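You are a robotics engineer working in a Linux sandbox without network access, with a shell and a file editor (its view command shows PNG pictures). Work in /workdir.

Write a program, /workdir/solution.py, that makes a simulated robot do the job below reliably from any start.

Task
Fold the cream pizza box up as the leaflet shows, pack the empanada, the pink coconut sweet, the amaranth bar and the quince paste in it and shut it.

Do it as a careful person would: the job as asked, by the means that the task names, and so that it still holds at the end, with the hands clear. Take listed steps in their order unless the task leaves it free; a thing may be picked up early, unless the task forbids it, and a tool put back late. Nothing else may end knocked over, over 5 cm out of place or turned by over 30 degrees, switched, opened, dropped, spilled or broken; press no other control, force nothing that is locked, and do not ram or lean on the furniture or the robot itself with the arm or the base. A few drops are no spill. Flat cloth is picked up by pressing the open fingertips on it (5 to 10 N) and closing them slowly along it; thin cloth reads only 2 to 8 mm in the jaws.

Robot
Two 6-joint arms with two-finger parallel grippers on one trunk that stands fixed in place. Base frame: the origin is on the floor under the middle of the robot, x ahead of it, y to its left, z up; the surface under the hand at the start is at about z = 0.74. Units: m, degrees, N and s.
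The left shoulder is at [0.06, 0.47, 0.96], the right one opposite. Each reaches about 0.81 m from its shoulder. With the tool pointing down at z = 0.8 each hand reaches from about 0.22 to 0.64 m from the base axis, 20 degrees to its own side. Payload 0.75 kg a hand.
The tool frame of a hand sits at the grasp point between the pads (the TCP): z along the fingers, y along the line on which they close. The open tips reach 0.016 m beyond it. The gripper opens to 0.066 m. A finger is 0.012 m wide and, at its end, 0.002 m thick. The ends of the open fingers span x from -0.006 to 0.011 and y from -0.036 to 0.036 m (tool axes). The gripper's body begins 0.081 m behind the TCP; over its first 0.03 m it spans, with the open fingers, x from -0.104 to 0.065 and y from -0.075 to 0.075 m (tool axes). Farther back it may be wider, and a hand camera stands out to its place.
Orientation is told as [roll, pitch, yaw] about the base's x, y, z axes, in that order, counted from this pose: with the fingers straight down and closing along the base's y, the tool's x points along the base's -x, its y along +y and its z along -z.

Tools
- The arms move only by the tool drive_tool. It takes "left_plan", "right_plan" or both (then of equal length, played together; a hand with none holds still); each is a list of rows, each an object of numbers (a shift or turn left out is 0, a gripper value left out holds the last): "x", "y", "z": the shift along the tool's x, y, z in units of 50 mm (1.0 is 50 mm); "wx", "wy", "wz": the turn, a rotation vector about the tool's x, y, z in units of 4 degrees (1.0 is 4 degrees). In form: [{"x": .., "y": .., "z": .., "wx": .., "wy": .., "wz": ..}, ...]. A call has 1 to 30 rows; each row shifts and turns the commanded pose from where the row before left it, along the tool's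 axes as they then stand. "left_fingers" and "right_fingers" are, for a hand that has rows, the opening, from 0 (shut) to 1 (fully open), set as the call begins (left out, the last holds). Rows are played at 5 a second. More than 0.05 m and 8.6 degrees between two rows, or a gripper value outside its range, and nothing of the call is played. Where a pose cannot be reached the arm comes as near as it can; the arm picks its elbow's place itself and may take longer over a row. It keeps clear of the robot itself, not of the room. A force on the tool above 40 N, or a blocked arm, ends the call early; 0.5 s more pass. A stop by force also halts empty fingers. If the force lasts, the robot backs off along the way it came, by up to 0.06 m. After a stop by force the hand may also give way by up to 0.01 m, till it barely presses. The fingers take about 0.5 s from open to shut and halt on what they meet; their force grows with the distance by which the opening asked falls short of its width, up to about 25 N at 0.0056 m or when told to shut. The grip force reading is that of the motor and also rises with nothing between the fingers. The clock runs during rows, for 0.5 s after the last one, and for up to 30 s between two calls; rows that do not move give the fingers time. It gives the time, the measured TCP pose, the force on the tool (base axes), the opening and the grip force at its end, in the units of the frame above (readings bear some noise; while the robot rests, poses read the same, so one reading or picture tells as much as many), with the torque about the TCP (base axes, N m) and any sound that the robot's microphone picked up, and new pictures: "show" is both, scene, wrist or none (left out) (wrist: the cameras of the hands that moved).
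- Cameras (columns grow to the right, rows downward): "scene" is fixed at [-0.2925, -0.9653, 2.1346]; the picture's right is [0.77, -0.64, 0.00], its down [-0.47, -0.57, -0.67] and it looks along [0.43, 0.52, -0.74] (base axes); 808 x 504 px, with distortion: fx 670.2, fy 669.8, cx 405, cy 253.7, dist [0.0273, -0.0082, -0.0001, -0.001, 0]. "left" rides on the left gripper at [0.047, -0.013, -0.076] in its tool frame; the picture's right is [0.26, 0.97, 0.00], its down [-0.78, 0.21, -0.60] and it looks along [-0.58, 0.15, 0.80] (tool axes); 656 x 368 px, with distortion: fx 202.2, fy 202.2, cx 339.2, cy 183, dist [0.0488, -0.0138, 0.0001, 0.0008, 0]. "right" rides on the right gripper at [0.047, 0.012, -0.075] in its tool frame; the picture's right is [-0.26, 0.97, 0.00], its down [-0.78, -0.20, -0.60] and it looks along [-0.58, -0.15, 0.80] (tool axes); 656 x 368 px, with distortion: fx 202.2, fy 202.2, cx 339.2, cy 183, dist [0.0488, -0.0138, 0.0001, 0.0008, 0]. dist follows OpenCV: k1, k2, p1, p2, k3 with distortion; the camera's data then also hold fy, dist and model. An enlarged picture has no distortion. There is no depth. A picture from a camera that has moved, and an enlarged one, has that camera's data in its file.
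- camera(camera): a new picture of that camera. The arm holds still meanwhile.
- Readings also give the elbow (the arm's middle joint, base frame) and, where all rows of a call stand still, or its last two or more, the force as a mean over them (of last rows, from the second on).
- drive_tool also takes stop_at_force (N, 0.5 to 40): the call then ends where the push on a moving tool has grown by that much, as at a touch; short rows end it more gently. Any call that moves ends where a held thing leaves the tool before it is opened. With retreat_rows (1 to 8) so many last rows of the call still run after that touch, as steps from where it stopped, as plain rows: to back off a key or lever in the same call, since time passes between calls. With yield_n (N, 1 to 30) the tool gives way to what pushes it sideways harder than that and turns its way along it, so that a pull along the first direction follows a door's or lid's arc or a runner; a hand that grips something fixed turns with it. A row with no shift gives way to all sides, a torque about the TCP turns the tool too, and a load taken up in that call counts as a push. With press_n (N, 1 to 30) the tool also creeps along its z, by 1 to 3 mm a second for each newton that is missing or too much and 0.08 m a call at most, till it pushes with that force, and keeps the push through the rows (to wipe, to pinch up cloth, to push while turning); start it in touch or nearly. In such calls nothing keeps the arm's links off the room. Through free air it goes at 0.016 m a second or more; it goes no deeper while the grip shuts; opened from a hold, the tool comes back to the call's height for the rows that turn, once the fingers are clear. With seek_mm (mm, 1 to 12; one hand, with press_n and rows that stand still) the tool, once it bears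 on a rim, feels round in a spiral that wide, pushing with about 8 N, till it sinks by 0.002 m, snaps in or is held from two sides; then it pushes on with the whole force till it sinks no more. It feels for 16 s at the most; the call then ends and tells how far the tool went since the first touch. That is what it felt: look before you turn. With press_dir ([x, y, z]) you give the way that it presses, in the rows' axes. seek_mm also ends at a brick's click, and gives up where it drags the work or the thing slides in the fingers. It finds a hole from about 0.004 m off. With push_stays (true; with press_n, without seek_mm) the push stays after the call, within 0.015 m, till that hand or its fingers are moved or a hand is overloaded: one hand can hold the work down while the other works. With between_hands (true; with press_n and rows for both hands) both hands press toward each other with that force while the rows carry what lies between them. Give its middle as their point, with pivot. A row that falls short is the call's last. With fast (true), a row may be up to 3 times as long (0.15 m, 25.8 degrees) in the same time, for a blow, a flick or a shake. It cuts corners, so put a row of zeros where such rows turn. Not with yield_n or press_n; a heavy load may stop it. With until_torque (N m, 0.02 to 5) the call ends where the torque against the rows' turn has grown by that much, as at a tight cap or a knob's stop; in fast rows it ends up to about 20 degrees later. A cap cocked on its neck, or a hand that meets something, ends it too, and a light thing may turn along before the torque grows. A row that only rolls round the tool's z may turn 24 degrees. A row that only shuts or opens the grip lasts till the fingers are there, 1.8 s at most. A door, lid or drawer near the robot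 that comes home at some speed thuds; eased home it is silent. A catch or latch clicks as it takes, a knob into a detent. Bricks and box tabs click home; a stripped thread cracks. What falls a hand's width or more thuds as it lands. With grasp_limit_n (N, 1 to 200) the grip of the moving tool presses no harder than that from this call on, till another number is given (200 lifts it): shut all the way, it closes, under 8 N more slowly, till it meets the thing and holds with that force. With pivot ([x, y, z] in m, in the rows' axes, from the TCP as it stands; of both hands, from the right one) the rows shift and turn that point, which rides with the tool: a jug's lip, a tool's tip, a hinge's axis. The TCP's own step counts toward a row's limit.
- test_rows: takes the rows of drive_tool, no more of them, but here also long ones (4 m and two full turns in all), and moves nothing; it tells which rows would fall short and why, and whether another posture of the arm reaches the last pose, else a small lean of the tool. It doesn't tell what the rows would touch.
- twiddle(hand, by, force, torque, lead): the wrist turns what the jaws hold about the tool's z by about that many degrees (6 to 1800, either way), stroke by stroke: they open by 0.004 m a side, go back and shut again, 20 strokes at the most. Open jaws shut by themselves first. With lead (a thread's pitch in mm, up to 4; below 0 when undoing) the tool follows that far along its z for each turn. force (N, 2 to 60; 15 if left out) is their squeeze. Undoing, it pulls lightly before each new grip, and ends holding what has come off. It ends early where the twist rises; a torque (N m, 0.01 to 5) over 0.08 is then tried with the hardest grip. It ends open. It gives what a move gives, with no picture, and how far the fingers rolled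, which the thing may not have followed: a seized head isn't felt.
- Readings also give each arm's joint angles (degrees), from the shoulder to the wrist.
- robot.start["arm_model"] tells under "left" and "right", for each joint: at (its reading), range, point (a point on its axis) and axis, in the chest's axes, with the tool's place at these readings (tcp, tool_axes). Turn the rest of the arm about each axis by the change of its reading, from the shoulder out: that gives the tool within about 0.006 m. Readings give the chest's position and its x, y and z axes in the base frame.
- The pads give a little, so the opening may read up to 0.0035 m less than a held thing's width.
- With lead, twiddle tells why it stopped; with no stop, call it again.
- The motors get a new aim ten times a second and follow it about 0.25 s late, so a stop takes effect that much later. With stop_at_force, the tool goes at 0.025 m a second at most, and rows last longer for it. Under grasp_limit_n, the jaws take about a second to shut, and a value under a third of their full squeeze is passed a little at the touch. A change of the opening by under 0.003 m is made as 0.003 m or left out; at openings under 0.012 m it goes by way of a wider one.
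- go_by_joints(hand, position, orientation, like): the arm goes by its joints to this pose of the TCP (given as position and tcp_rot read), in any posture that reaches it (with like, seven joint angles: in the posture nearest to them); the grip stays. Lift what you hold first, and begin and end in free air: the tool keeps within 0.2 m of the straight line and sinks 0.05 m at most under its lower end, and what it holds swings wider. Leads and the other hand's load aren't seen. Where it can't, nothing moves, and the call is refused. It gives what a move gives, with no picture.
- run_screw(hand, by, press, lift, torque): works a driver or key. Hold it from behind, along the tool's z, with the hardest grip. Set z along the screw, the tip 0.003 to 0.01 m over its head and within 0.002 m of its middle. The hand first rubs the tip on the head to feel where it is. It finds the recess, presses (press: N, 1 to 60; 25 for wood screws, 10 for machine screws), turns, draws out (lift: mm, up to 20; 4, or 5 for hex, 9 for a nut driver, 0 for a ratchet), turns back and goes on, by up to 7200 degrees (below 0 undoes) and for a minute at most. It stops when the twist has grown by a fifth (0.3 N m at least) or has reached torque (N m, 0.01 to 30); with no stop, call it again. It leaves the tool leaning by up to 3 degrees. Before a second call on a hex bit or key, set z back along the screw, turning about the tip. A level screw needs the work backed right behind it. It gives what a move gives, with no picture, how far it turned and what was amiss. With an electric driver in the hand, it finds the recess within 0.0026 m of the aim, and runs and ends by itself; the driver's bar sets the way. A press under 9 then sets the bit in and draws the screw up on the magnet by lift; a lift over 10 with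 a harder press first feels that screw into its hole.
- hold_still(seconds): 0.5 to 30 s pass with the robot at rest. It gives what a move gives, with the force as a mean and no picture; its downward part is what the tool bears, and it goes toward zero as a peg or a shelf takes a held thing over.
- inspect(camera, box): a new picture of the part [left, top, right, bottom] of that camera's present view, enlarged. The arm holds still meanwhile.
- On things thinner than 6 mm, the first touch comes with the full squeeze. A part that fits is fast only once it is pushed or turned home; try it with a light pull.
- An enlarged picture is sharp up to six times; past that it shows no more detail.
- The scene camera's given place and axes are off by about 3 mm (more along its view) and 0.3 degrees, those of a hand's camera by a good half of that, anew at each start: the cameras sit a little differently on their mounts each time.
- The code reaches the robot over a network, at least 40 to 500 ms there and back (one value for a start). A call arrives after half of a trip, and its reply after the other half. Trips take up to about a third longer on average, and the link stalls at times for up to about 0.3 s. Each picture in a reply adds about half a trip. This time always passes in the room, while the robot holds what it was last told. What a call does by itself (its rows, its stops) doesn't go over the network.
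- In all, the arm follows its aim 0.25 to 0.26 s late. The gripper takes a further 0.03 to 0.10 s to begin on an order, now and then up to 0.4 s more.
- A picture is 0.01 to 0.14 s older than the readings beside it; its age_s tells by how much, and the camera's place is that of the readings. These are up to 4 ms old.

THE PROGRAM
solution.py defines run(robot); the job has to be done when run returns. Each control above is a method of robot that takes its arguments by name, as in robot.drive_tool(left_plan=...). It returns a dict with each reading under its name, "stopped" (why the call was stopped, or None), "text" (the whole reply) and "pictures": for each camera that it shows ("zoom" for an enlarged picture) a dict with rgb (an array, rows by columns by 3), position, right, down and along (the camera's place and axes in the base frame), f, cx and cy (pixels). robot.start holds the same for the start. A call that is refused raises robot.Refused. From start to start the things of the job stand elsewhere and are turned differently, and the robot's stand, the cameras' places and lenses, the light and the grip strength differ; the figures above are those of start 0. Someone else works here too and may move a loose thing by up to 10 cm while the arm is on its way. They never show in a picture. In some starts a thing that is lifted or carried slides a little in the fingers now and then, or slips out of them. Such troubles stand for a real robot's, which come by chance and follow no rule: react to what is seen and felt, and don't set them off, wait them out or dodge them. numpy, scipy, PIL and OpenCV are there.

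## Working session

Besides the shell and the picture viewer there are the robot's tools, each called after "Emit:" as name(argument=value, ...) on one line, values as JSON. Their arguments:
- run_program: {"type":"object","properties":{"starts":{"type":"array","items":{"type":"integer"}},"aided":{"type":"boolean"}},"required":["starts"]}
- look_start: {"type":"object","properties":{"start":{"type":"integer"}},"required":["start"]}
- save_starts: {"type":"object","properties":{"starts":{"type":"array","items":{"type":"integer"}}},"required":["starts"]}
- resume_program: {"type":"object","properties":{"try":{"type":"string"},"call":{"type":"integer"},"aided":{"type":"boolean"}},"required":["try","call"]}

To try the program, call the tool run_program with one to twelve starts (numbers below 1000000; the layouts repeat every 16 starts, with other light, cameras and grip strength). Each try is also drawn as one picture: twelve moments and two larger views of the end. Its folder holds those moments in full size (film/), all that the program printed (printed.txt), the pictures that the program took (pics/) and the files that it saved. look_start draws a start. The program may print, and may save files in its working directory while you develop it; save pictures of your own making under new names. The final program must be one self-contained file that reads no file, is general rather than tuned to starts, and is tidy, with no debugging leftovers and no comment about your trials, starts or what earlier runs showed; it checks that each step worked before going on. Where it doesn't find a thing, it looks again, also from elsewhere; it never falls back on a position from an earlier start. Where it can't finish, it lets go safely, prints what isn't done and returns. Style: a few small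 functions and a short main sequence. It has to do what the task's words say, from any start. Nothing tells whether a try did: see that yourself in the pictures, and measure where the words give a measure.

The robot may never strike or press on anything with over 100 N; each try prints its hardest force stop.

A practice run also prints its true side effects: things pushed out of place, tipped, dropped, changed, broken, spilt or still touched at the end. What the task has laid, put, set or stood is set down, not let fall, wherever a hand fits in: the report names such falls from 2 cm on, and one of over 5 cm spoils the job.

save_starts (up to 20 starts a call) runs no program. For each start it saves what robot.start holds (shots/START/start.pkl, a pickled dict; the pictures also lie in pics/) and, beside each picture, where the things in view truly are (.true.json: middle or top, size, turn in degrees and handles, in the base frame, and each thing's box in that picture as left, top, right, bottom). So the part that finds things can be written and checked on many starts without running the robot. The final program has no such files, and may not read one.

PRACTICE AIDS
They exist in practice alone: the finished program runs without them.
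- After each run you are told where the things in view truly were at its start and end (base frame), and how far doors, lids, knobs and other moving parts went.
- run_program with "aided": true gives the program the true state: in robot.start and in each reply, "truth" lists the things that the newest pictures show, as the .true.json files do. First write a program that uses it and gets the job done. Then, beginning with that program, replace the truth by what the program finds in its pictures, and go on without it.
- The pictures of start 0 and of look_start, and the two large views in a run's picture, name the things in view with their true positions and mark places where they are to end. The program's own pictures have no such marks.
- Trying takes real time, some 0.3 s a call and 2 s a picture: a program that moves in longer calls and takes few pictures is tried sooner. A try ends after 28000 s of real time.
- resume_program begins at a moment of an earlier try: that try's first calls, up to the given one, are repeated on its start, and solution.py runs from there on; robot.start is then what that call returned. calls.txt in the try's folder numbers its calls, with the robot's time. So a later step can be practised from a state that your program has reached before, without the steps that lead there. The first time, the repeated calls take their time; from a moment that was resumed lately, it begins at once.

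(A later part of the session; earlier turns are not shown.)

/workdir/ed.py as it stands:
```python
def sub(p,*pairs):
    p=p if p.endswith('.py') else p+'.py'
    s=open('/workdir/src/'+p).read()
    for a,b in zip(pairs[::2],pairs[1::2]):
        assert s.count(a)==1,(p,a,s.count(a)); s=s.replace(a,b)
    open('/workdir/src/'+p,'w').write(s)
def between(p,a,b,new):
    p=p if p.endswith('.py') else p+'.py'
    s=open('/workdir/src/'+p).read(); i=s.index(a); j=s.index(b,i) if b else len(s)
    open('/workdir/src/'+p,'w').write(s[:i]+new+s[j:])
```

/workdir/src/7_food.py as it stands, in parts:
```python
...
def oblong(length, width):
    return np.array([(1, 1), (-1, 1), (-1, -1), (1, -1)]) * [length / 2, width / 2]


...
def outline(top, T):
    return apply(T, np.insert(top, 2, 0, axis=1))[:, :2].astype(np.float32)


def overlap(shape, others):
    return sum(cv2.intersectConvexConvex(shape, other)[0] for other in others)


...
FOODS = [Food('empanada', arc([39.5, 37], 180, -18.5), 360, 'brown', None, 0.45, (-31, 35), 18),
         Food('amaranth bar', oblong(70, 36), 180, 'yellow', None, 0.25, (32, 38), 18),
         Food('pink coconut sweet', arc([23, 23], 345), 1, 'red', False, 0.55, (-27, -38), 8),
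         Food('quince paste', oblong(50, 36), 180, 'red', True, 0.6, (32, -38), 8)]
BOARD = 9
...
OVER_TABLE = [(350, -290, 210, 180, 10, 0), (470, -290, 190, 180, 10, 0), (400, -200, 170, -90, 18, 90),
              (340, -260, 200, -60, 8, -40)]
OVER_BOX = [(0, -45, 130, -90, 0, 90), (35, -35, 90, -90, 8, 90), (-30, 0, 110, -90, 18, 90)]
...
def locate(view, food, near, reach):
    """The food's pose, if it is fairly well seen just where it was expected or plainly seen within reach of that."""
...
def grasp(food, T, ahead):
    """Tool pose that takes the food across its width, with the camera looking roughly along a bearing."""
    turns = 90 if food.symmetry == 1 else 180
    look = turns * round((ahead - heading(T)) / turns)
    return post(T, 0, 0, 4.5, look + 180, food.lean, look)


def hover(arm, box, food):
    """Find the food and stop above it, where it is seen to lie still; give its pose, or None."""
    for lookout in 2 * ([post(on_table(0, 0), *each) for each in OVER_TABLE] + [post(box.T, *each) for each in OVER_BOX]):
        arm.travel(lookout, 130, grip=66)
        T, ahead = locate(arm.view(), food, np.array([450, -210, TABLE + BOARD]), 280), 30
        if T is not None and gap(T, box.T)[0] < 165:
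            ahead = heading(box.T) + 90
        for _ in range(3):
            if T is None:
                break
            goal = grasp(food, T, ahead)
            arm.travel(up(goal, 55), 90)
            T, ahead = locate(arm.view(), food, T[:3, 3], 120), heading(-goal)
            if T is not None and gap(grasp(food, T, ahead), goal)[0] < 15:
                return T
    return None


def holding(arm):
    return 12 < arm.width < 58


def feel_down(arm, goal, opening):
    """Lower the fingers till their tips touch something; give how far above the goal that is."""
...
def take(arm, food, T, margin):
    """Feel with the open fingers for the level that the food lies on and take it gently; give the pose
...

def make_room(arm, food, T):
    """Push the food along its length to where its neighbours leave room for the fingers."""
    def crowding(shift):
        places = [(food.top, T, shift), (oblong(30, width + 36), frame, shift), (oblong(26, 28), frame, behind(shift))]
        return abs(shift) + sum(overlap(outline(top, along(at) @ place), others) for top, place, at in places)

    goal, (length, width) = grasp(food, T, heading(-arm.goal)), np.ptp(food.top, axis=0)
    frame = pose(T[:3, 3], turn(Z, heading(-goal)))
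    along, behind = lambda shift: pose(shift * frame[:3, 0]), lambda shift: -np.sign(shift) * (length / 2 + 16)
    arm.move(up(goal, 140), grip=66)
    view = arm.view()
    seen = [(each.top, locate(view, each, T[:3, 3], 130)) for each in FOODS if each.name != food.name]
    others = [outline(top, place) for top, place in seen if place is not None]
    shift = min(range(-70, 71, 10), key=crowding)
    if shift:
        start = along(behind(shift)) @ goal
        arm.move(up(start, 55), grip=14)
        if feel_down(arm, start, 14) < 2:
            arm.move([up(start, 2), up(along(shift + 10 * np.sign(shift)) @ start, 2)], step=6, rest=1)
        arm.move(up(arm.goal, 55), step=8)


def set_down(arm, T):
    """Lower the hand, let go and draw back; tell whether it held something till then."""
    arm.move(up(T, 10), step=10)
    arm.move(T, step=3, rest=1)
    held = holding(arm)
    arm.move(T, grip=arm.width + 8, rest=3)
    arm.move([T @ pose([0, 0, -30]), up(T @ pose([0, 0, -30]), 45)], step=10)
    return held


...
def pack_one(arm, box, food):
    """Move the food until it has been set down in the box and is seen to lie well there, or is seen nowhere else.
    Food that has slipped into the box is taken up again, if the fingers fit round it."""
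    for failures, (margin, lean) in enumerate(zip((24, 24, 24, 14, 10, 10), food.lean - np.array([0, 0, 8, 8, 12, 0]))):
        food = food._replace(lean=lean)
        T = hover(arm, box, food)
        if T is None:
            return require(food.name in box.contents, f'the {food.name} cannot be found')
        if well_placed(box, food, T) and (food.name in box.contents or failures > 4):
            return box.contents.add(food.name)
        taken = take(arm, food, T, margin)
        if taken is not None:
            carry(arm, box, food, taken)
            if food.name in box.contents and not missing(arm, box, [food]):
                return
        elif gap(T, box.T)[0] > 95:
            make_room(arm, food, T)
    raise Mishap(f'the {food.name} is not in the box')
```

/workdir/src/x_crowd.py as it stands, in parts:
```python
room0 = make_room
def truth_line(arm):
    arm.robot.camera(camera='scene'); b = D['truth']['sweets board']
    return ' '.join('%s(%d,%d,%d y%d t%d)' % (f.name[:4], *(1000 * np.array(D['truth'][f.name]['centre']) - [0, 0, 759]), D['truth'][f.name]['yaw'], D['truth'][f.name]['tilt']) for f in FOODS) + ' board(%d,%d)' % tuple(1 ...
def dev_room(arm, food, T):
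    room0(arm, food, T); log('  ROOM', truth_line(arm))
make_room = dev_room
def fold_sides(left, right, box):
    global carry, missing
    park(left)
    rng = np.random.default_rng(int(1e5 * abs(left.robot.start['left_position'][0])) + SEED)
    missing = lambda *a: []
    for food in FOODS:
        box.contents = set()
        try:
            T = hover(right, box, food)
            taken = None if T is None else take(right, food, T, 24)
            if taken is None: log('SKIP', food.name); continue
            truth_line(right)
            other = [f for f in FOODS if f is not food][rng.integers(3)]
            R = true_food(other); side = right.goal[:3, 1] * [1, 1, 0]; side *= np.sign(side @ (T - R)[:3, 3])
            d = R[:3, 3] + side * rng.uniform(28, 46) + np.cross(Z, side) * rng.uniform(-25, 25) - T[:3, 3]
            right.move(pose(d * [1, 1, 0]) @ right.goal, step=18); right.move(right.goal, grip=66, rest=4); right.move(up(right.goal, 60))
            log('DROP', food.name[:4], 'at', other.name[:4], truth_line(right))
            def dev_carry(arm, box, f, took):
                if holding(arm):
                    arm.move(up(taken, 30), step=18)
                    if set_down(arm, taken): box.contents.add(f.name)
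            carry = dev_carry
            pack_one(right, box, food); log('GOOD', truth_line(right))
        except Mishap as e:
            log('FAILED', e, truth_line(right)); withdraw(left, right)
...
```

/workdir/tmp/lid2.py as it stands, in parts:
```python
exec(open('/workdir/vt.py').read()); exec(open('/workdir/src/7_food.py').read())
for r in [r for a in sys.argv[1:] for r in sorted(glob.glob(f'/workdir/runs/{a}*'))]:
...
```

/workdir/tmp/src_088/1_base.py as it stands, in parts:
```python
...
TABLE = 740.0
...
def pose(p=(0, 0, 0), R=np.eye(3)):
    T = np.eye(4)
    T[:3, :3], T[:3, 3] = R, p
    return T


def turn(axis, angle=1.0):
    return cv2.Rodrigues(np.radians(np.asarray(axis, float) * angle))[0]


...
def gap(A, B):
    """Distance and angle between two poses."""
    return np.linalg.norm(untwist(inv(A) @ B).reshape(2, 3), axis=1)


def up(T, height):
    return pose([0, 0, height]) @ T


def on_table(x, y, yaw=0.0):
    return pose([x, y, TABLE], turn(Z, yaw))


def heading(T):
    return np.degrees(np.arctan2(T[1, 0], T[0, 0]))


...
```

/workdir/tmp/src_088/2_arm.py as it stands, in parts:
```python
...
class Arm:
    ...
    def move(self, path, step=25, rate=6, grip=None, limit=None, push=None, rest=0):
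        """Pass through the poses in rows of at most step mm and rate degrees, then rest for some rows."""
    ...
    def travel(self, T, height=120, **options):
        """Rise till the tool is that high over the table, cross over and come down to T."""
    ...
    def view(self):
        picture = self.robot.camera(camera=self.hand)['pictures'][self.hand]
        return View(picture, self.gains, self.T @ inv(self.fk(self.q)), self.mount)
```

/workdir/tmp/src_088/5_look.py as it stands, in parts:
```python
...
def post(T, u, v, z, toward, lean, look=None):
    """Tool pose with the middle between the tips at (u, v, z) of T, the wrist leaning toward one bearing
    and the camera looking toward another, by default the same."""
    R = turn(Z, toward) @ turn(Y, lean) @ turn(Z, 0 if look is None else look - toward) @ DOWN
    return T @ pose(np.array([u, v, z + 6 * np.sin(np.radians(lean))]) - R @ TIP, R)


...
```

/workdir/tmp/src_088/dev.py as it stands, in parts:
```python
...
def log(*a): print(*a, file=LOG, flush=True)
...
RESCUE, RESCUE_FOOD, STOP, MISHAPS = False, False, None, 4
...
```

View /workdir/tmp/sh.png

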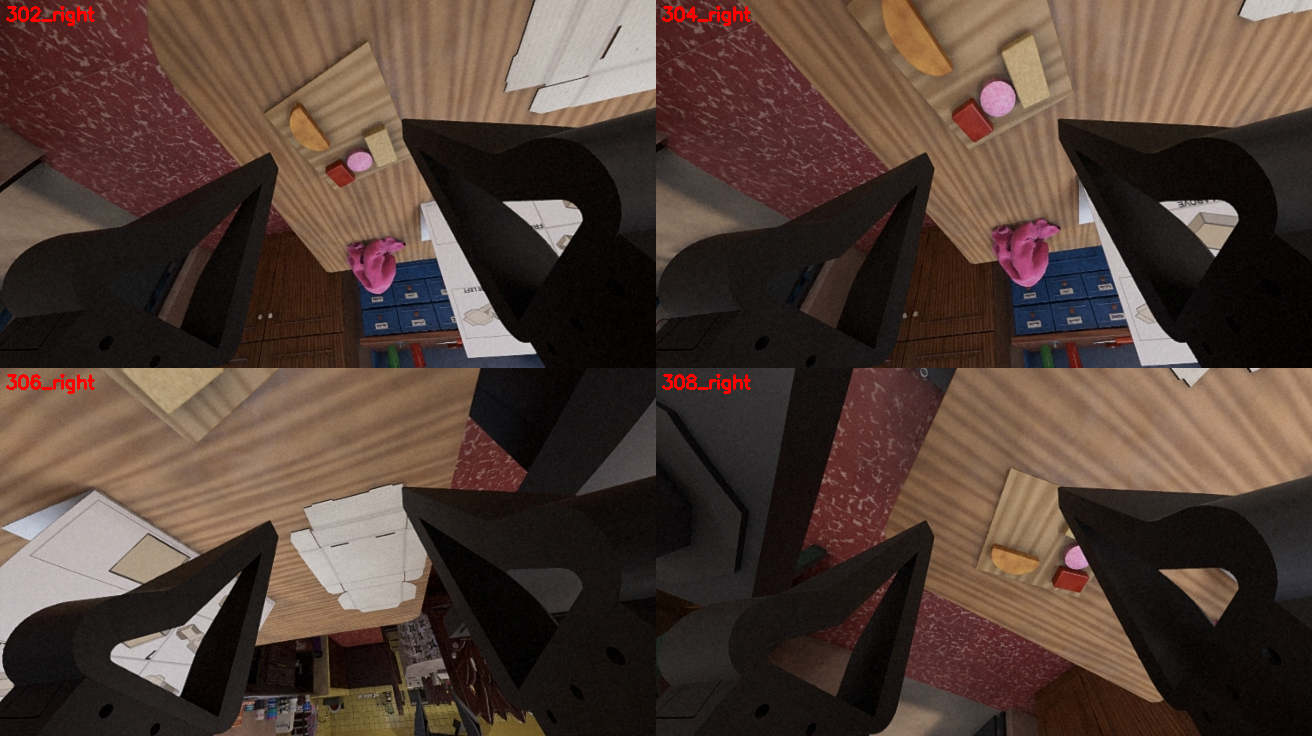

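```bash
cd /workdir && cat > tmp/e.py <<'E'
from ed import *
between('7_food.py', 'def hover(', 'def holding(', '''def neighbours(view, box, food, T):
    """The outlines of the other unpacked foods that lie near this one."""
    others = [each for each in FOODS if each.name not in box.contents | {food.name}]
    seen = [(each.top, locate(view, each, T[:3, 3], 130)) for each in others]
    return [outline(top, place) for top, place in seen if place is not None and gap(place, T)[0] > 18]


def hover(arm, box, food):
    """Find the food and stop above it, where it is seen to lie still; give its pose, or None, and its neighbours."""
    for lookout in 2 * ([post(on_table(0, 0), *each) for each in OVER_TABLE] + [post(box.T, *each) for each in OVER_BOX]):
        arm.travel(lookout, 130, grip=66)
        T, ahead = locate(arm.view(), food, np.array([450, -210, TABLE + BOARD]), 280), 30
        if T is not None and gap(T, box.T)[0] < 165:
            ahead = heading(box.T) + 90
        for _ in range(3):
            if T is None:
                break
            goal = grasp(food, T, ahead)
            arm.travel(up(goal, 130), 90)
            beside = neighbours(arm.view(), box, food, T)
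            arm.move(up(goal, 55))
            T, ahead = locate(arm.view(), food, T[:3, 3], 120), heading(-goal)
            if T is not None and gap(grasp(food, T, ahead), goal)[0] < 15:
                return T, beside
    return None, []


''')
between('7_food.py', 'def make_room(', 'def set_down(', '''def make_room(arm, food, T, beside):
    """Push the food along its length if that takes the fingers' places clear of its neighbours; tell whether it does."""
    def behind(shift):
        return along(-np.sign(shift) * (length / 2 + 16))

    def crowding(shift):
        covered = lambda top, place: overlap(outline(top, place), beside)
        return (abs(shift) + covered(oblong(30, width + 44), along(shift) @ frame) + covered(food.top, along(shift) @ T) / 4
                + 10 * bool(shift) * covered(oblong(24, 24), behind(shift) @ frame))

    goal, (length, width) = grasp(food, T, heading(-arm.goal)), np.ptp(food.top, axis=0)
    frame = pose(T[:3, 3], turn(Z, heading(-goal)))
    along = lambda shift: pose(shift * frame[:3, 0])
    shift = min(range(-70, 71, 10), key=crowding)
    if shift:
        start = behind(shift) @ goal
        arm.move(up(start, 55), grip=14)
        if feel_down(arm, start, 14) < 2:
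            arm.move([up(start, 2), up(along(shift + 10 * np.sign(shift)) @ start, 2)], step=6, rest=1)
        arm.move(up(arm.goal, 55), step=8)
    return shift != 0


''')
sub('7_food.py', '''        T = hover(arm, box, food)
''', '''        T, beside = hover(arm, box, food)
''', '''        taken = take(arm, food, T, margin)
''', '''        if failures < 5 and make_room(arm, food, T, beside):
            continue
        taken = take(arm, food, T, margin)
''', '''        elif gap(T, box.T)[0] > 95:
            make_room(arm, food, T)
''', '')
sub('x_crowd.py', '''def dev_room(arm, food, T):
    room0(arm, food, T); log('  ROOM', truth_line(arm))''', '''def dev_room(arm, food, T, beside):
    did = room0(arm, food, T, beside)
    if did: log('  ROOM%d' % len(beside), truth_line(arm))
    return did''', '''T = hover(right, box, food)
''', '''T, beside = hover(right, box, food); log('  NEAR%d' % len(beside))
            if T is not None and make_room(right, food, T, beside): T, beside = hover(right, box, food)
''', "for food in FOODS:\n        box.contents", "for food in FOODS[:2] + FOODS[:3]:\n        box.contents", "[rng.integers(3)]", "[rng.integers(3)]",
"    missing = lambda *a: []\n", "    missing = lambda *a: []; OVER_BOX.clear()\n")
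E
PYTHONPATH=. python3 tmp/e.py && ./b.sh dev x_crowd.py
cat > tmp/cr2.sh <<'E'
for D in $(ls -d runs/$1_start* | sort -V); do echo "== $D"; grep -E "DROP|ROOM|GOOD|FAILED|SKIP|BLOCKED|width|STOP|MISHAP|NEAR" $D/log.txt | python3 -c "
import sys,re
k='';prev={}
for l in sys.stdin:
    l=l.rstrip()
    d=dict(re.findall(r'(\w+)\(([^)]*)\)',l))
    if not d: print(re.sub(r'width (\d+).*',r'w\1',l.strip()[:24]),end='; '); continue
    head=l[:l.index('empa(')].strip()
    num=lambda s:list(map(int,re.findall(r'-?\d+',s)))
    ch=[n+'('+re.sub(' y-?\d+| t0','',v)+')' for n,v in d.items() if n not in prev or max(abs(a-b) for a,b in zip(num(v),num(prev[n])))>(2 if head!='GOOD' else 999)]
    print(('\n' if head.startswith('DROP') else '')+head,*ch,end='; '); prev=d
print()"; done
E
rm -rf runs/089*/data
```

```text
11:34:18
```

Emit:
run_program(starts=[2,5,6,7,8,9,10,11], aided=true)

```text
start 2: the program ran to its end; ended at 731 s after 471 calls; force stops 0; side effects: sweet quince broken; picture: runs/090_start2/film.png
truly, at the start (base frame, m): cream pizza box middle [0.419, 0.199, 0.741], turned -2.0 degrees; empanada middle [0.506, -0.229, 0.759], turned 39.0 degrees; cream pizza box inside top [0.419, 0.2, 0.743], turned -2.0 degrees; pink coconut sweet middle [0.566, -0.292, 0.759], turned -51.0 degrees; amaranth bar middle [0.486, -0.357, 0.758], turned 35.0 degrees; quince paste middle [0.428, -0.296, 0.758], turned 43.0 degrees; cream pizza box left front ear middle [0.309, 0.09, 0.741], turned to -0.0 degrees (shut 90.0, open 0.0); cream pizza box wall top middle [0.414, 0.06, 0.741], turned to -0.0 degrees (shut 90.0, open 0.0); cream pizza box inner wall middle [0.413, 0.032, 0.741], turned to 0.0 degrees (shut 90.0, open 0.0); cream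 pizza box front wall middle [0.415, 0.088, 0.741], turned to -0.0 degrees (shut 90.0, open 0.0); sweets board middle [0.497, -0.294, 0.744], turned -51.0 degrees; cream pizza box left side middle [0.313, 0.203, 0.741], turned to 0.0 degrees (shut 90.0, open 0.0); cream pizza box right front ear middle [0.521, 0.083, 0.741], turned to -0.0 degrees (shut 90.0, open 0.0); cream pizza box right side middle [0.525, 0.195, 0.741], turned to 0.0 degrees (shut 90.0, open 0.0); cream pizza box left back ear middle [0.317, 0.313, 0.741], turned to 0.0 degrees (shut 90.0, open 0.0); cream pizza box back wall middle [0.423, 0.31, 0.741], turned to -0.0 degrees (shut 90.0, open 0.0)
truly, at the end (base frame, m): cream pizza box middle [0.412, 0.135, 0.742], turned 1.0 degrees; empanada middle [0.508, -0.226, 0.759], turned 39.0 degrees; cream pizza box inside top [0.412, 0.137, 0.743], turned 1.0 degrees; pink coconut sweet middle [0.4, -0.321, 0.759], turned -82.0 degrees; amaranth bar middle [0.479, -0.366, 0.767], turned 29.0 degrees; quince paste middle [0.405, -0.277, 0.755], turned 17.0 degrees; cream pizza box left lid wing middle [0.311, 0.353, 0.742], turned to 0.0 degrees (shut 90.0, open 0.0); cream pizza box left back ear middle [0.303, 0.243, 0.742], turned to 0.0 degrees (shut 90.0, open 0.0); cream pizza box lid middle [0.407, 0.352, 0.741], turned to 0.0 degrees (shut 90.0, open 0.0); cream pizza box back wall middle [0.409, 0.246, 0.742], turned to -0.0 degrees (shut 90.0, open 0.0); sweets board middle [0.496, -0.294, 0.744], turned -52.0 degrees; cream pizza box lid flap middle [0.405, 0.454, 0.741], turned to -0.0 degrees (shut 90.0, open 0.0); cream pizza box left side middle [0.306, 0.133, 0.742], turned to 0.0 degrees (shut 90.0, open 0.0); cream pizza box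 right lid wing middle [0.503, 0.358, 0.742], turned to 0.0 degrees (shut 90.0, open 0.0); cream pizza box right back ear middle [0.515, 0.248, 0.742], turned to 0.0 degrees (shut 90.0, open 0.0); cream pizza box inner wall middle [0.415, -0.031, 0.742], turned to 0.0 degrees (shut 90.0, open 0.0)
truly, parts that move: cream pizza box left front ear turns from 90 (shut) to 0 (open) degrees: -0 at the start, -0 to -0 on the way, 0 at the end; cream pizza box wall top turns from 90 (shut) to 0 (open) degrees: -0 at the start, -0 to -0 on the way, 0 at the end; cream pizza box inner wall turns from 90 (shut) to 0 (open) degrees: 0 at the start, 0 to 0 on the way, 0 at the end; cream pizza box front wall turns from 90 (shut) to 0 (open) degrees: -0 at the start, -0 to -0 on the way, -0 at the end; cream pizza box left side turns from 90 (shut) to 0 (open) degrees: 0 at the start, 0 to 0 on the way, 0 at the end; cream pizza box right front ear turns from 90 (shut) to 0 (open) degrees: -0 at the start, -0 to -0 on the way, 0 at the end; cream pizza box right side turns from 90 (shut) to 0 (open) degrees: 0 at the start, 0 to 0 on the way, 0 at the end; cream pizza box left back ear turns from 90 (shut) to 0 (open) degrees: 0 at the start, 0 to 0 on the way, 0 at the end

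start 5: the program ran to its end; ended at 657 s after 454 calls; force stops 0; side effects: none; picture: runs/090_start5/film.png
truly, at the start (base frame, m): cream pizza box middle [0.449, 0.079, 0.741], turned 15.0 degrees; empanada middle [0.457, -0.247, 0.759], turned 40.0 degrees; cream pizza box inside top [0.449, 0.081, 0.743], turned 15.0 degrees; pink coconut sweet middle [0.517, -0.309, 0.759], turned -50.0 degrees; amaranth bar middle [0.438, -0.375, 0.758], turned 36.0 degrees; quince paste middle [0.379, -0.314, 0.758], turned 44.0 degrees; sweets board middle [0.448, -0.312, 0.744], turned -50.0 degrees; cream pizza box left side middle [0.347, 0.051, 0.741], turned to 0.0 degrees (shut 90.0, open 0.0); cream pizza box left back ear middle [0.318, 0.158, 0.741], turned to 0.0 degrees (shut 90.0, open 0.0); cream pizza box left front ear middle [0.377, -0.057, 0.741], turned to -0.0 degrees (shut 90.0, open 0.0); cream pizza box back wall middle [0.42, 0.186, 0.741], turned to -0.0 degrees (shut 90.0, open 0.0); cream pizza box inner wall middle [0.493, -0.082, 0.741], turned to 0.0 degrees (shut 90.0, open 0.0); cream pizza box front wall middle [0.479, -0.028, 0.741], turned to -0.0 degrees (shut 90.0, open 0.0); cream pizza box left lid wing middle [0.298, 0.266, 0.741], turned to 0.0 degrees (shut 90.0, open 0.0); cream pizza box wall top middle [0.486, -0.055, 0.741], turned to -0.0 degrees (shut 90.0, open 0.0); cream pizza box lid middle [0.392, 0.289, 0.741], turned to 0.0 degrees (shut 90.0, open 0.0)
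truly, at the end (base frame, m): cream pizza box middle [0.4, 0.132, 0.742], turned 2.0 degrees; empanada middle [0.462, -0.238, 0.759], turned 40.0 degrees; cream pizza box inside top [0.4, 0.134, 0.743], turned 2.0 degrees; pink coconut sweet middle [0.525, -0.307, 0.759], turned -60.0 degrees; amaranth bar middle [0.426, -0.397, 0.758], turned 40.0 degrees; quince paste middle [0.379, -0.315, 0.758], turned 43.0 degrees; sweets board middle [0.45, -0.311, 0.744], turned -51.0 degrees; cream pizza box left lid wing middle [0.297, 0.35, 0.742], turned to 0.0 degrees (shut 90.0, open 0.0); cream pizza box left back ear middle [0.291, 0.24, 0.742], turned to 0.0 degrees (shut 90.0, open 0.0); cream pizza box lid middle [0.393, 0.349, 0.741], turned to 0.0 degrees (shut 90.0, open 0.0); cream pizza box back wall middle [0.396, 0.243, 0.742], turned to -0.0 degrees (shut 90.0, open 0.0); cream pizza box lid flap middle [0.391, 0.451, 0.741], turned to 0.0 degrees (shut 90.0, open 0.0); cream pizza box inner wall middle [0.404, -0.034, 0.742], turned to 0.0 degrees (shut 90.0, open 0.0); cream pizza box left side middle [0.294, 0.129, 0.742], turned to 0.0 degrees (shut 90.0, open 0.0); cream pizza box right lid wing middle [0.489, 0.355, 0.742], turned to 0.0 degrees (shut 90.0, open 0.0); cream pizza box right back ear middle [0.502, 0.246, 0.742], turned to 0.0 degrees (shut 90.0, open 0.0)
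truly, parts that move: cream pizza box left side turns from 90 (shut) to 0 (open) degrees: 0 at the start, 0 to 0 on the way, 0 at the end; cream pizza box left back ear turns from 90 (shut) to 0 (open) degrees: 0 at the start, 0 to 0 on the way, 0 at the end; cream pizza box left front ear turns from 90 (shut) to 0 (open) degrees: -0 at the start, -0 to -0 on the way, 0 at the end; cream pizza box back wall turns from 90 (shut) to 0 (open) degrees: -0 at the start, -0 to -0 on the way, -0 at the end; cream pizza box inner wall turns from 90 (shut) to 0 (open) degrees: 0 at the start, 0 to 0 on the way, 0 at the end; cream pizza box front wall turns from 90 (shut) to 0 (open) degrees: -0 at the start, -0 to -0 on the way, 0 at the end; cream pizza box left lid wing turns from 90 (shut) to 0 (open) degrees: 0 at the start, 0 to 0 on the way, 0 at the end; cream pizza box wall top turns from 90 (shut) to 0 (open) degrees: -0 at the start, -0 to -0 on the way, 0 at the end

start 6: the program ran to its end; ended at 962 s after 479 calls; force stops 0; side effects: none; picture: runs/090_start6/film.png
truly, at the start (base frame, m): cream pizza box middle [0.402, 0.051, 0.741], turned 5.0 degrees; empanada middle [0.54, -0.337, 0.759], turned -75.0 degrees; cream pizza box inside top [0.402, 0.053, 0.743], turned 5.0 degrees; pink coconut sweet middle [0.458, -0.366, 0.759], turned -165.0 degrees; amaranth bar middle [0.431, -0.267, 0.758], turned -79.0 degrees; quince paste middle [0.51, -0.238, 0.758], turned -71.0 degrees; cream pizza box left side middle [0.296, 0.042, 0.741], turned to 0.0 degrees (shut 90.0, open 0.0); cream pizza box left front ear middle [0.306, -0.07, 0.741], turned to -0.0 degrees (shut 90.0, open 0.0); cream pizza box front wall middle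 [0.412, -0.06, 0.741], turned to -0.0 degrees (shut 90.0, open 0.0); cream pizza box wall top middle [0.414, -0.088, 0.741], turned to -0.0 degrees (shut 90.0, open 0.0); cream pizza box inner wall middle [0.417, -0.115, 0.741], turned to 0.0 degrees (shut 90.0, open 0.0); sweets board middle [0.484, -0.302, 0.744], turned -165.0 degrees; cream pizza box left back ear middle [0.287, 0.152, 0.741], turned to 0.0 degrees (shut 90.0, open 0.0); cream pizza box back wall middle [0.392, 0.162, 0.741], turned to -0.0 degrees (shut 90.0, open 0.0); cream pizza box right side middle [0.508, 0.06, 0.741], turned to 0.0 degrees (shut 90.0, open 0.0); cream pizza box right front ear middle [0.517, -0.052, 0.741], turned to -0.0 degrees (shut 90.0, open 0.0)
truly, at the end (base frame, m): cream pizza box middle [0.392, 0.118, 0.742], turned 0.0 degrees; empanada middle [0.55, -0.333, 0.759], turned 31.0 degrees; cream pizza box inside top [0.392, 0.12, 0.743], turned 0.0 degrees; pink coconut sweet middle [0.452, -0.367, 0.759], turned -162.0 degrees; amaranth bar middle [0.423, -0.257, 0.767], turned -93.0 degrees; quince paste middle [0.514, -0.235, 0.758], turned -71.0 degrees; sweets board middle [0.488, -0.299, 0.744], turned -165.0 degrees; cream pizza box left lid wing middle [0.294, 0.338, 0.742], turned to 0.0 degrees (shut 90.0, open 0.0); cream pizza box left back ear middle [0.285, 0.228, 0.742], turned to 0.0 degrees (shut 90.0, open 0.0); cream pizza box lid middle [0.39, 0.336, 0.742], turned to 0.0 degrees (shut 90.0, open 0.0); cream pizza box back wall middle [0.391, 0.23, 0.742], turned to -0.0 degrees (shut 90.0, open 0.0); cream pizza box lid flap middle [0.389, 0.437, 0.742], turned to -0.0 degrees (shut 90.0, open 0.0); cream pizza box left side middle [0.285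, 0.118, 0.742], turned to 0.0 degrees (shut 90.0, open 0.0); cream pizza box right lid wing middle [0.486, 0.34, 0.742], turned to 0.0 degrees (shut 90.0, open 0.0); cream pizza box right back ear middle [0.497, 0.23, 0.742], turned to 0.0 degrees (shut 90.0, open 0.0); cream pizza box inner wall middle [0.393, -0.048, 0.742], turned to 0.0 degrees (shut 90.0, open 0.0)
truly, parts that move: cream pizza box left side turns from 90 (shut) to 0 (open) degrees: 0 at the start, 0 to 0 on the way, 0 at the end; cream pizza box left front ear turns from 90 (shut) to 0 (open) degrees: -0 at the start, -0 to -0 on the way, 0 at the end; cream pizza box front wall turns from 90 (shut) to 0 (open) degrees: -0 at the start, -0 to -0 on the way, 0 at the end; cream pizza box wall top turns from 90 (shut) to 0 (open) degrees: -0 at the start, -0 to -0 on the way, 0 at the end; cream pizza box inner wall turns from 90 (shut) to 0 (open) degrees: 0 at the start, 0 to 0 on the way, 0 at the end; cream pizza box left back ear turns from 90 (shut) to 0 (open) degrees: 0 at the start, 0 to 0 on the way, 0 at the end; cream pizza box back wall turns from 90 (shut) to 0 (open) degrees: -0 at the start, -0 to -0 on the way, -0 at the end; cream pizza box right side turns from 90 (shut) to 0 (open) degrees: 0 at the start, 0 to 0.1 on the way, 0.1 at the end

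start 7: the program ran to its end; ended at 733 s after 461 calls; force stops 0; side effects: none; picture: runs/090_start7/film.png
truly, at the start (base frame, m): cream pizza box middle [0.465, 0.104, 0.741], turned 1.0 degrees; empanada middle [0.337, -0.304, 0.759], turned -177.0 degrees; cream pizza box inside top [0.465, 0.106, 0.743], turned 1.0 degrees; pink coconut sweet middle [0.326, -0.218, 0.759], turned 93.0 degrees; amaranth bar middle [0.429, -0.213, 0.758], turned 179.0 degrees; quince paste middle [0.44, -0.296, 0.758], turned -173.0 degrees; cream pizza box left front ear middle [0.362, -0.011, 0.741], turned to -0.0 degrees (shut 90.0, open 0.0); cream pizza box left side middle [0.359, 0.102, 0.741], turned to 0.0 degrees (shut 90.0, open 0.0); cream pizza box front wall middle [0.468, -0.007, 0.741], turned to -0.0 degrees (shut 90.0, open 0.0); cream pizza box wall top middle [0.469, -0.035, 0.741], turned to -0.0 degrees (shut 90.0, open 0.0); cream pizza box inner wall middle [0.469, -0.062, 0.741], turned to 0.0 degrees (shut 90.0, open 0.0); cream pizza box left back ear middle [0.356, 0.212, 0.741], turned to 0.0 degrees (shut 90.0, open 0.0); cream pizza box right front ear middle [0.574, -0.005, 0.741], turned to -0.0 degrees (shut 90.0, open 0.0); cream pizza box back wall middle [0.462, 0.216, 0.741], turned to -0.0 degrees (shut 90.0, open 0.0); cream pizza box right side middle [0.571, 0.107, 0.741], turned to 0.0 degrees (shut 90.0, open 0.0); sweets board middle [0.383, -0.257, 0.744], turned 93.0 degrees
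truly, at the end (base frame, m): cream pizza box middle [0.401, 0.124, 0.742], turned 0.0 degrees; empanada middle [0.341, -0.31, 0.759], turned -180.0 degrees; cream pizza box inside top [0.401, 0.126, 0.743], turned 0.0 degrees; pink coconut sweet middle [0.429, -0.261, 0.769], turned 94.0 degrees; amaranth bar middle [0.44, -0.198, 0.767], turned -180.0 degrees; quince paste middle [0.445, -0.295, 0.758], turned -172.0 degrees; cream pizza box left lid wing middle [0.304, 0.344, 0.742], turned to 0.0 degrees (shut 90.0, open 0.0); sweets board middle [0.388, -0.257, 0.744], turned 94.0 degrees; cream pizza box left back ear middle [0.294, 0.234, 0.742], turned to 0.0 degrees (shut 90.0, open 0.0); cream pizza box lid middle [0.4, 0.341, 0.741], turned to 0.0 degrees (shut 90.0, open 0.0); cream pizza box back wall middle [0.4, 0.235, 0.742], turned to -0.0 degrees (shut 90.0, open 0.0); cream pizza box lid flap middle [0.399, 0.443, 0.741], turned to 0.0 degrees (shut 90.0, open 0.0); cream pizza box left side middle [0.295, 0.124, 0.742], turned to 0.0 degrees (shut 90.0, open 0.0); cream pizza box right lid wing middle [0.496, 0.345, 0.742], turned to 0.0 degrees (shut 90.0, open 0.0); cream pizza box right back ear middle [0.506, 0.235, 0.742], turned to 0.1 degrees (shut 90.0, open 0.0); cream pizza box inner wall middle [0.402, -0.042, 0.742], turned to 0.0 degrees (shut 90.0, open 0.0)
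truly, parts that move: cream pizza box left front ear turns from 90 (shut) to 0 (open) degrees: -0 at the start, -0 to -0 on the way, 0 at the end; cream pizza box left side turns from 90 (shut) to 0 (open) degrees: 0 at the start, 0 to 0 on the way, 0 at the end; cream pizza box front wall turns from 90 (shut) to 0 (open) degrees: -0 at the start, -0 to 0.1 on the way, 0 at the end; cream pizza box wall top turns from 90 (shut) to 0 (open) degrees: -0 at the start, -0 to -0 on the way, 0 at the end; cream pizza box inner wall turns from 90 (shut) to 0 (open) degrees: 0 at the start, 0 to 0 on the way, 0 at the end; cream pizza box left back ear turns from 90 (shut) to 0 (open) degrees: 0 at the start, 0 to 0 on the way, 0 at the end; cream pizza box right front ear turns from 90 (shut) to 0 (open) degrees: -0 at the start, -0 to -0 on the way, 0 at the end; cream pizza box back wall turns from 90 (shut) to 0 (open) degrees: -0 at the start, -0 to -0 on the way, -0 at the end

start 8: the program ran to its end; ended at 759 s after 462 calls; force stops 0; side effects: none; picture: runs/090_start8/film.png
truly, at the start (base frame, m): cream pizza box middle [0.471, 0.051, 0.741], turned 9.0 degrees; empanada middle [0.388, -0.271, 0.759], turned 93.0 degrees; cream pizza box inside top [0.471, 0.053, 0.743], turned 9.0 degrees; pink coconut sweet middle [0.474, -0.259, 0.759], turned 3.0 degrees; amaranth bar middle [0.48, -0.362, 0.758], turned 89.0 degrees; quince paste middle [0.396, -0.374, 0.758], turned 97.0 degrees; cream pizza box left side middle [0.366, 0.034, 0.741], turned to -0.0 degrees (shut 90.0, open 0.0); cream pizza box left back ear middle [0.349, 0.144, 0.741], turned to 0.0 degrees (shut 90.0, open 0.0); cream pizza box left front ear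 middle [0.384, -0.077, 0.741], turned to -0.0 degrees (shut 90.0, open 0.0); cream pizza box back wall middle [0.453, 0.161, 0.741], turned to -0.0 degrees (shut 90.0, open 0.0); cream pizza box front wall middle [0.488, -0.059, 0.741], turned to -0.0 degrees (shut 90.0, open 0.0); cream pizza box left lid wing middle [0.341, 0.254, 0.741], turned to 0.0 degrees (shut 90.0, open 0.0); sweets board middle [0.435, -0.316, 0.744], turned 3.0 degrees; cream pizza box wall top middle [0.493, -0.086, 0.741], turned to -0.0 degrees (shut 90.0, open 0.0); cream pizza box inner wall middle [0.497, -0.114, 0.741], turned to 0.0 degrees (shut 90.0, open 0.0); cream pizza box right side middle [0.576, 0.068, 0.741], turned to -0.0 degrees (shut 90.0, open 0.0)
truly, at the end (base frame, m): cream pizza box middle [0.408, 0.127, 0.742], turned 2.0 degrees; empanada middle [0.349, -0.283, 0.759], turned 110.0 degrees; cream pizza box inside top [0.408, 0.129, 0.743], turned 2.0 degrees; pink coconut sweet middle [0.469, -0.258, 0.759], turned -168.0 degrees; amaranth bar middle [0.481, -0.359, 0.758], turned 88.0 degrees; quince paste middle [0.396, -0.373, 0.758], turned 94.0 degrees; sweets board middle [0.436, -0.315, 0.744], turned 3.0 degrees; cream pizza box inner wall middle [0.415, -0.039, 0.742], turned to 0.0 degrees (shut 90.0, open 0.0); cream pizza box left lid wing middle [0.303, 0.343, 0.742], turned to 0.0 degrees (shut 90.0, open 0.0); cream pizza box left back ear middle [0.298, 0.233, 0.742], turned to 0.1 degrees (shut 90.0, open 0.0); cream pizza box wall top middle [0.414, -0.012, 0.742], turned to 0.0 degrees (shut 90.0, open 0.0); cream pizza box lid middle [0.399, 0.344, 0.741], turned to 0.0 degrees (shut 90.0, open 0.0); cream pizza box back wall middle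 [0.403, 0.239, 0.741], turned to -0.0 degrees (shut 90.0, open 0.0); cream pizza box front wall middle [0.413, 0.016, 0.742], turned to 0.0 degrees (shut 90.0, open 0.0); cream pizza box right front ear middle [0.519, 0.02, 0.742], turned to 0.0 degrees (shut 90.0, open 0.0); cream pizza box lid flap middle [0.394, 0.446, 0.742], turned to 0.0 degrees (shut 90.0, open 0.0)
truly, parts that move: cream pizza box left side turns from 90 (shut) to 0 (open) degrees: -0 at the start, -0 to -0 on the way, 0 at the end; cream pizza box left back ear turns from 90 (shut) to 0 (open) degrees: 0 at the start, 0 to 0.1 on the way, 0.1 at the end; cream pizza box left front ear turns from 90 (shut) to 0 (open) degrees: -0 at the start, -0 to -0 on the way, 0 at the end; cream pizza box back wall turns from 90 (shut) to 0 (open) degrees: -0 at the start, -0 to -0 on the way, -0 at the end; cream pizza box front wall turns from 90 (shut) to 0 (open) degrees: -0 at the start, -0 to -0 on the way, 0 at the end; cream pizza box left lid wing turns from 90 (shut) to 0 (open) degrees: 0 at the start, 0 to 0 on the way, 0 at the end; cream pizza box wall top turns from 90 (shut) to 0 (open) degrees: -0 at the start, -0 to -0 on the way, 0 at the end; cream pizza box inner wall turns from 90 (shut) to 0 (open) degrees: 0 at the start, 0 to 0 on the way, 0 at the end

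start 9: the program ran to its end; ended at 770 s after 454 calls; force stops 0; side effects: none; picture: runs/090_start9/film.png
truly, at the start (base frame, m): cream pizza box middle [0.399, 0.026, 0.741], turned -8.0 degrees; empanada middle [0.413, -0.248, 0.759], turned 102.0 degrees; cream pizza box inside top [0.399, 0.028, 0.743], turned -8.0 degrees; pink coconut sweet middle [0.496, -0.224, 0.759], turned 12.0 degrees; amaranth bar middle [0.517, -0.325, 0.758], turned 98.0 degrees; quince paste middle [0.436, -0.348, 0.758], turned 106.0 degrees; sweets board middle [0.466, -0.286, 0.744], turned 12.0 degrees; cream pizza box inner wall middle [0.375, -0.139, 0.741], turned to 0.0 degrees (shut 90.0, open 0.0); cream pizza box wall top middle [0.379, -0.112, 0.741], turned to -0.0 degrees (shut 90.0, open 0.0); cream pizza box left side middle [0.294, 0.042, 0.741], turned to 0.0 degrees (shut 90.0, open 0.0); cream pizza box right front ear middle [0.487, -0.101, 0.741], turned to -0.0 degrees (shut 90.0, open 0.0); cream pizza box front wall middle [0.383, -0.084, 0.741], turned to -0.0 degrees (shut 90.0, open 0.0); cream pizza box left front ear middle [0.278, -0.07, 0.741], turned to -0.0 degrees (shut 90.0, open 0.0); cream pizza box left back ear middle [0.31, 0.151, 0.741], turned to 0.0 degrees (shut 90.0, open 0.0); cream pizza box back wall middle [0.415, 0.136, 0.741], turned to -0.0 degrees (shut 90.0, open 0.0); cream pizza box right side middle [0.504, 0.011, 0.741], turned to 0.0 degrees (shut 90.0, open 0.0)
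truly, at the end (base frame, m): cream pizza box middle [0.395, 0.122, 0.742], turned -1.0 degrees; empanada middle [0.404, -0.253, 0.759], turned 101.0 degrees; cream pizza box inside top [0.395, 0.124, 0.743], turned -1.0 degrees; pink coconut sweet middle [0.48, -0.243, 0.771], turned 10.0 degrees; amaranth bar middle [0.515, -0.338, 0.758], turned 98.0 degrees; quince paste middle [0.433, -0.358, 0.758], turned 102.0 degrees; sweets board middle [0.466, -0.29, 0.744], turned 12.0 degrees; cream pizza box inner wall middle [0.391, -0.044, 0.742], turned to 0.0 degrees (shut 90.0, open 0.0); cream pizza box wall top middle [0.392, -0.017, 0.741], turned to 0.0 degrees (shut 90.0, open 0.0); cream pizza box left lid wing middle [0.305, 0.345, 0.742], turned to 0.0 degrees (shut 90.0, open 0.0); cream pizza box left back ear middle [0.292, 0.235, 0.742], turned to 0.0 degrees (shut 90.0, open 0.0); cream pizza box right front ear middle [0.499, 0.007, 0.742], turned to 0.0 degrees (shut 90.0, open 0.0); cream pizza box lid middle [0.401, 0.339, 0.742], turned to -0.0 degrees (shut 90.0, open 0.0); cream pizza box back wall middle [0.398, 0.234, 0.742], turned to 0.0 degrees (shut 90.0, open 0.0); cream pizza box front wall middle [0.393, 0.011, 0.742], turned to -0.0 degrees (shut 90.0, open 0.0); cream pizza box lid flap middle [0.403, 0.441, 0.741], turned to -0.0 degrees (shut 90.0, open 0.0)
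truly, parts that move: cream pizza box inner wall turns from 90 (shut) to 0 (open) degrees: 0 at the start, 0 to 0 on the way, 0 at the end; cream pizza box wall top turns from 90 (shut) to 0 (open) degrees: -0 at the start, -0 to -0 on the way, 0 at the end; cream pizza box left side turns from 90 (shut) to 0 (open) degrees: 0 at the start, 0 to 0 on the way, 0 at the end; cream pizza box right front ear turns from 90 (shut) to 0 (open) degrees: -0 at the start, -0 to -0 on the way, 0 at the end; cream pizza box front wall turns from 90 (shut) to 0 (open) degrees: -0 at the start, -0 to -0 on the way, -0 at the end; cream pizza box left front ear turns from 90 (shut) to 0 (open) degrees: -0 at the start, -0 to -0 on the way, 0 at the end; cream pizza box left back ear turns from 90 (shut) to 0 (open) degrees: 0 at the start, 0 to 0 on the way, 0 at the end; cream pizza box back wall turns from 90 (shut) to 0 (open) degrees: -0 at the start, -0 to -0 on the way, 0 at the end

start 10: the program ran to its end; ended at 699 s after 456 calls; force stops 0; side effects: none; picture: runs/090_start10/film.png
truly, at the start (base frame, m): cream pizza box middle [0.517, 0.189, 0.741], turned -29.0 degrees; empanada middle [0.442, -0.297, 0.759], turned 152.0 degrees; cream pizza box inside top [0.518, 0.19, 0.743], turned -29.0 degrees; pink coconut sweet middle [0.477, -0.217, 0.759], turned 62.0 degrees; amaranth bar middle [0.568, -0.266, 0.758], turned 148.0 degrees; quince paste middle [0.534, -0.343, 0.758], turned 156.0 degrees; sweets board middle [0.505, -0.28, 0.744], turned 62.0 degrees; cream pizza box left front ear middle [0.37, 0.141, 0.741], turned to -0.0 degrees (shut 90.0, open 0.0); cream pizza box inner wall middle [0.437, 0.043, 0.741], turned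 to 0.0 degrees (shut 90.0, open 0.0); cream pizza box wall top middle [0.45, 0.067, 0.741], turned to -0.0 degrees (shut 90.0, open 0.0); cream pizza box front wall middle [0.464, 0.091, 0.741], turned to -0.0 degrees (shut 90.0, open 0.0); cream pizza box left side middle [0.424, 0.24, 0.741], turned to 0.0 degrees (shut 90.0, open 0.0); cream pizza box right front ear middle [0.556, 0.039, 0.741], turned to -0.0 degrees (shut 90.0, open 0.0)
truly, at the end (base frame, m): cream pizza box middle [0.397, 0.132, 0.742], turned 0.0 degrees; empanada middle [0.438, -0.313, 0.759], turned 138.0 degrees; cream pizza box inside top [0.397, 0.133, 0.743], turned 0.0 degrees; pink coconut sweet middle [0.483, -0.214, 0.759], turned 83.0 degrees; amaranth bar middle [0.556, -0.282, 0.758], turned 169.0 degrees; quince paste middle [0.534, -0.344, 0.758], turned 156.0 degrees; sweets board middle [0.506, -0.28, 0.744], turned 62.0 degrees; cream pizza box inner wall middle [0.396, -0.035, 0.742], turned to 0.0 degrees (shut 90.0, open 0.0); cream pizza box wall top middle [0.396, -0.008, 0.742], turned to 0.0 degrees (shut 90.0, open 0.0); cream pizza box right front ear middle [0.502, 0.018, 0.742], turned to 0.0 degrees (shut 90.0, open 0.0); cream pizza box left lid wing middle [0.303, 0.353, 0.742], turned to 0.0 degrees (shut 90.0, open 0.0); cream pizza box left back ear middle [0.292, 0.243, 0.742], turned to 0.0 degrees (shut 90.0, open 0.0); cream pizza box front wall middle [0.396, 0.02, 0.742], turned to 0.0 degrees (shut 90.0, open 0.0); cream pizza box lid middle [0.398, 0.349, 0.741], turned to 0.0 degrees (shut 90.0, open 0.0); cream pizza box back wall middle [0.398, 0.243, 0.741], turned to -0.0 degrees (shut 90.0, open 0.0); cream pizza box left side middle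 [0.291, 0.132, 0.742], turned to 0.0 degrees (shut 90.0, open 0.0)
truly, parts that move: cream pizza box left front ear turns from 90 (shut) to 0 (open) degrees: -0 at the start, -0 to -0 on the way, 0 at the end; cream pizza box inner wall turns from 90 (shut) to 0 (open) degrees: 0 at the start, 0 to 0 on the way, 0 at the end; cream pizza box wall top turns from 90 (shut) to 0 (open) degrees: -0 at the start, -0 to -0 on the way, 0 at the end; cream pizza box front wall turns from 90 (shut) to 0 (open) degrees: -0 at the start, -0 to -0 on the way, 0 at the end; cream pizza box left side turns from 90 (shut) to 0 (open) degrees: 0 at the start, 0 to 0 on the way, 0 at the end; cream pizza box right front ear turns from 90 (shut) to 0 (open) degrees: -0 at the start, -0 to -0 on the way, 0 at the end; cream pizza box right side turns from 90 (shut) to 0 (open) degrees: 0 at the start, 0 to 0 on the way, 0 at the end; cream pizza box back wall turns from 90 (shut) to 0 (open) degrees: -0 at the start, -0 to -0 on the way, -0 at the end

start 11: the program ran to its end; ended at 807 s after 516 calls; force stops 0; side effects: none; picture: runs/090_start11/film.png
truly, at the start (base frame, m): cream pizza box middle [0.382, 0.055, 0.741], turned 52.0 degrees; empanada middle [0.377, -0.336, 0.759], turned 178.0 degrees; cream pizza box inside top [0.381, 0.056, 0.743], turned 52.0 degrees; pink coconut sweet middle [0.374, -0.249, 0.759], turned 88.0 degrees; amaranth bar middle [0.477, -0.253, 0.758], turned 174.0 degrees; quince paste middle [0.48, -0.337, 0.758], turned -178.0 degrees; sweets board middle [0.427, -0.293, 0.744], turned 88.0 degrees; cream pizza box left side middle [0.316, -0.028, 0.741], turned to 0.0 degrees (shut 90.0, open 0.0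); cream pizza box left back ear middle [0.23, 0.041, 0.741], turned to 0.0 degrees (shut 90.0, open 0.0); cream pizza box back wall middle [0.295, 0.124, 0.741], turned to -0.0 degrees (shut 90.0, open 0.0); cream pizza box left front ear middle [0.405, -0.098, 0.741], turned to -0.0 degrees (shut 90.0, open 0.0); cream pizza box front wall middle [0.469, -0.014, 0.741], turned to -0.0 degrees (shut 90.0, open 0.0); cream pizza box left lid wing middle [0.15, 0.117, 0.741], turned to 0.0 degrees (shut 90.0, open 0.0); cream pizza box wall top middle [0.491, -0.031, 0.741], turned to -0.0 degrees (shut 90.0, open 0.0); cream pizza box lid middle [0.212, 0.19, 0.741], turned to -0.0 degrees (shut 90.0, open 0.0); cream pizza box right side middle [0.448, 0.138, 0.741], turned to -0.0 degrees (shut 90.0, open 0.0)
truly, at the end (base frame, m): cream pizza box middle [0.392, 0.114, 0.742], turned 0.0 degrees; empanada middle [0.379, -0.336, 0.759], turned -179.0 degrees; cream pizza box inside top [0.392, 0.116, 0.743], turned 0.0 degrees; pink coconut sweet middle [0.38, -0.245, 0.759], turned 101.0 degrees; amaranth bar middle [0.476, -0.257, 0.758], turned 175.0 degrees; quince paste middle [0.485, -0.335, 0.758], turned -179.0 degrees; sweets board middle [0.432, -0.291, 0.744], turned 87.0 degrees; cream pizza box inner wall middle [0.393, -0.053, 0.742], turned to 0.0 degrees (shut 90.0, open 0.0); cream pizza box wall top middle [0.393, -0.025, 0.742], turned to 0.0 degrees (shut 90.0, open 0.0); cream pizza box left lid wing middle [0.295, 0.334, 0.742], turned to 0.1 degrees (shut 90.0, open 0.0); cream pizza box front wall middle [0.393, 0.003, 0.742], turned to 0.0 degrees (shut 90.0, open 0.0); cream pizza box left back ear middle [0.286, 0.224, 0.742], turned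 to 0.0 degrees (shut 90.0, open 0.0); cream pizza box lid middle [0.391, 0.331, 0.741], turned to 0.0 degrees (shut 90.0, open 0.0); cream pizza box back wall middle [0.392, 0.225, 0.742], turned to -0.0 degrees (shut 90.0, open 0.0); cream pizza box left front ear middle [0.287, 0.001, 0.742], turned to 0.0 degrees (shut 90.0, open 0.0); cream pizza box right front ear middle [0.499, 0.002, 0.742], turned to 0.0 degrees (shut 90.0, open 0.0)
truly, parts that move: cream pizza box left side turns from 90 (shut) to 0 (open) degrees: 0 at the start, 0 to 0 on the way, 0 at the end; cream pizza box left back ear turns from 90 (shut) to 0 (open) degrees: 0 at the start, 0 to 0 on the way, 0 at the end; cream pizza box back wall turns from 90 (shut) to 0 (open) degrees: -0 at the start, -0 to -0 on the way, -0 at the end; cream pizza box left front ear turns from 90 (shut) to 0 (open) degrees: -0 at the start, -0 to -0 on the way, 0 at the end; cream pizza box front wall turns from 90 (shut) to 0 (open) degrees: -0 at the start, -0 to -0 on the way, 0 at the end; cream pizza box left lid wing turns from 90 (shut) to 0 (open) degrees: 0 at the start, 0 to 0.1 on the way, 0.1 at the end; cream pizza box wall top turns from 90 (shut) to 0 (open) degrees: -0 at the start, -0 to -0 on the way, 0 at the end; cream pizza box lid turns from 90 (shut) to 0 (open) degrees: -0 at the start, -0 to -0 on the way, 0 at the end
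```

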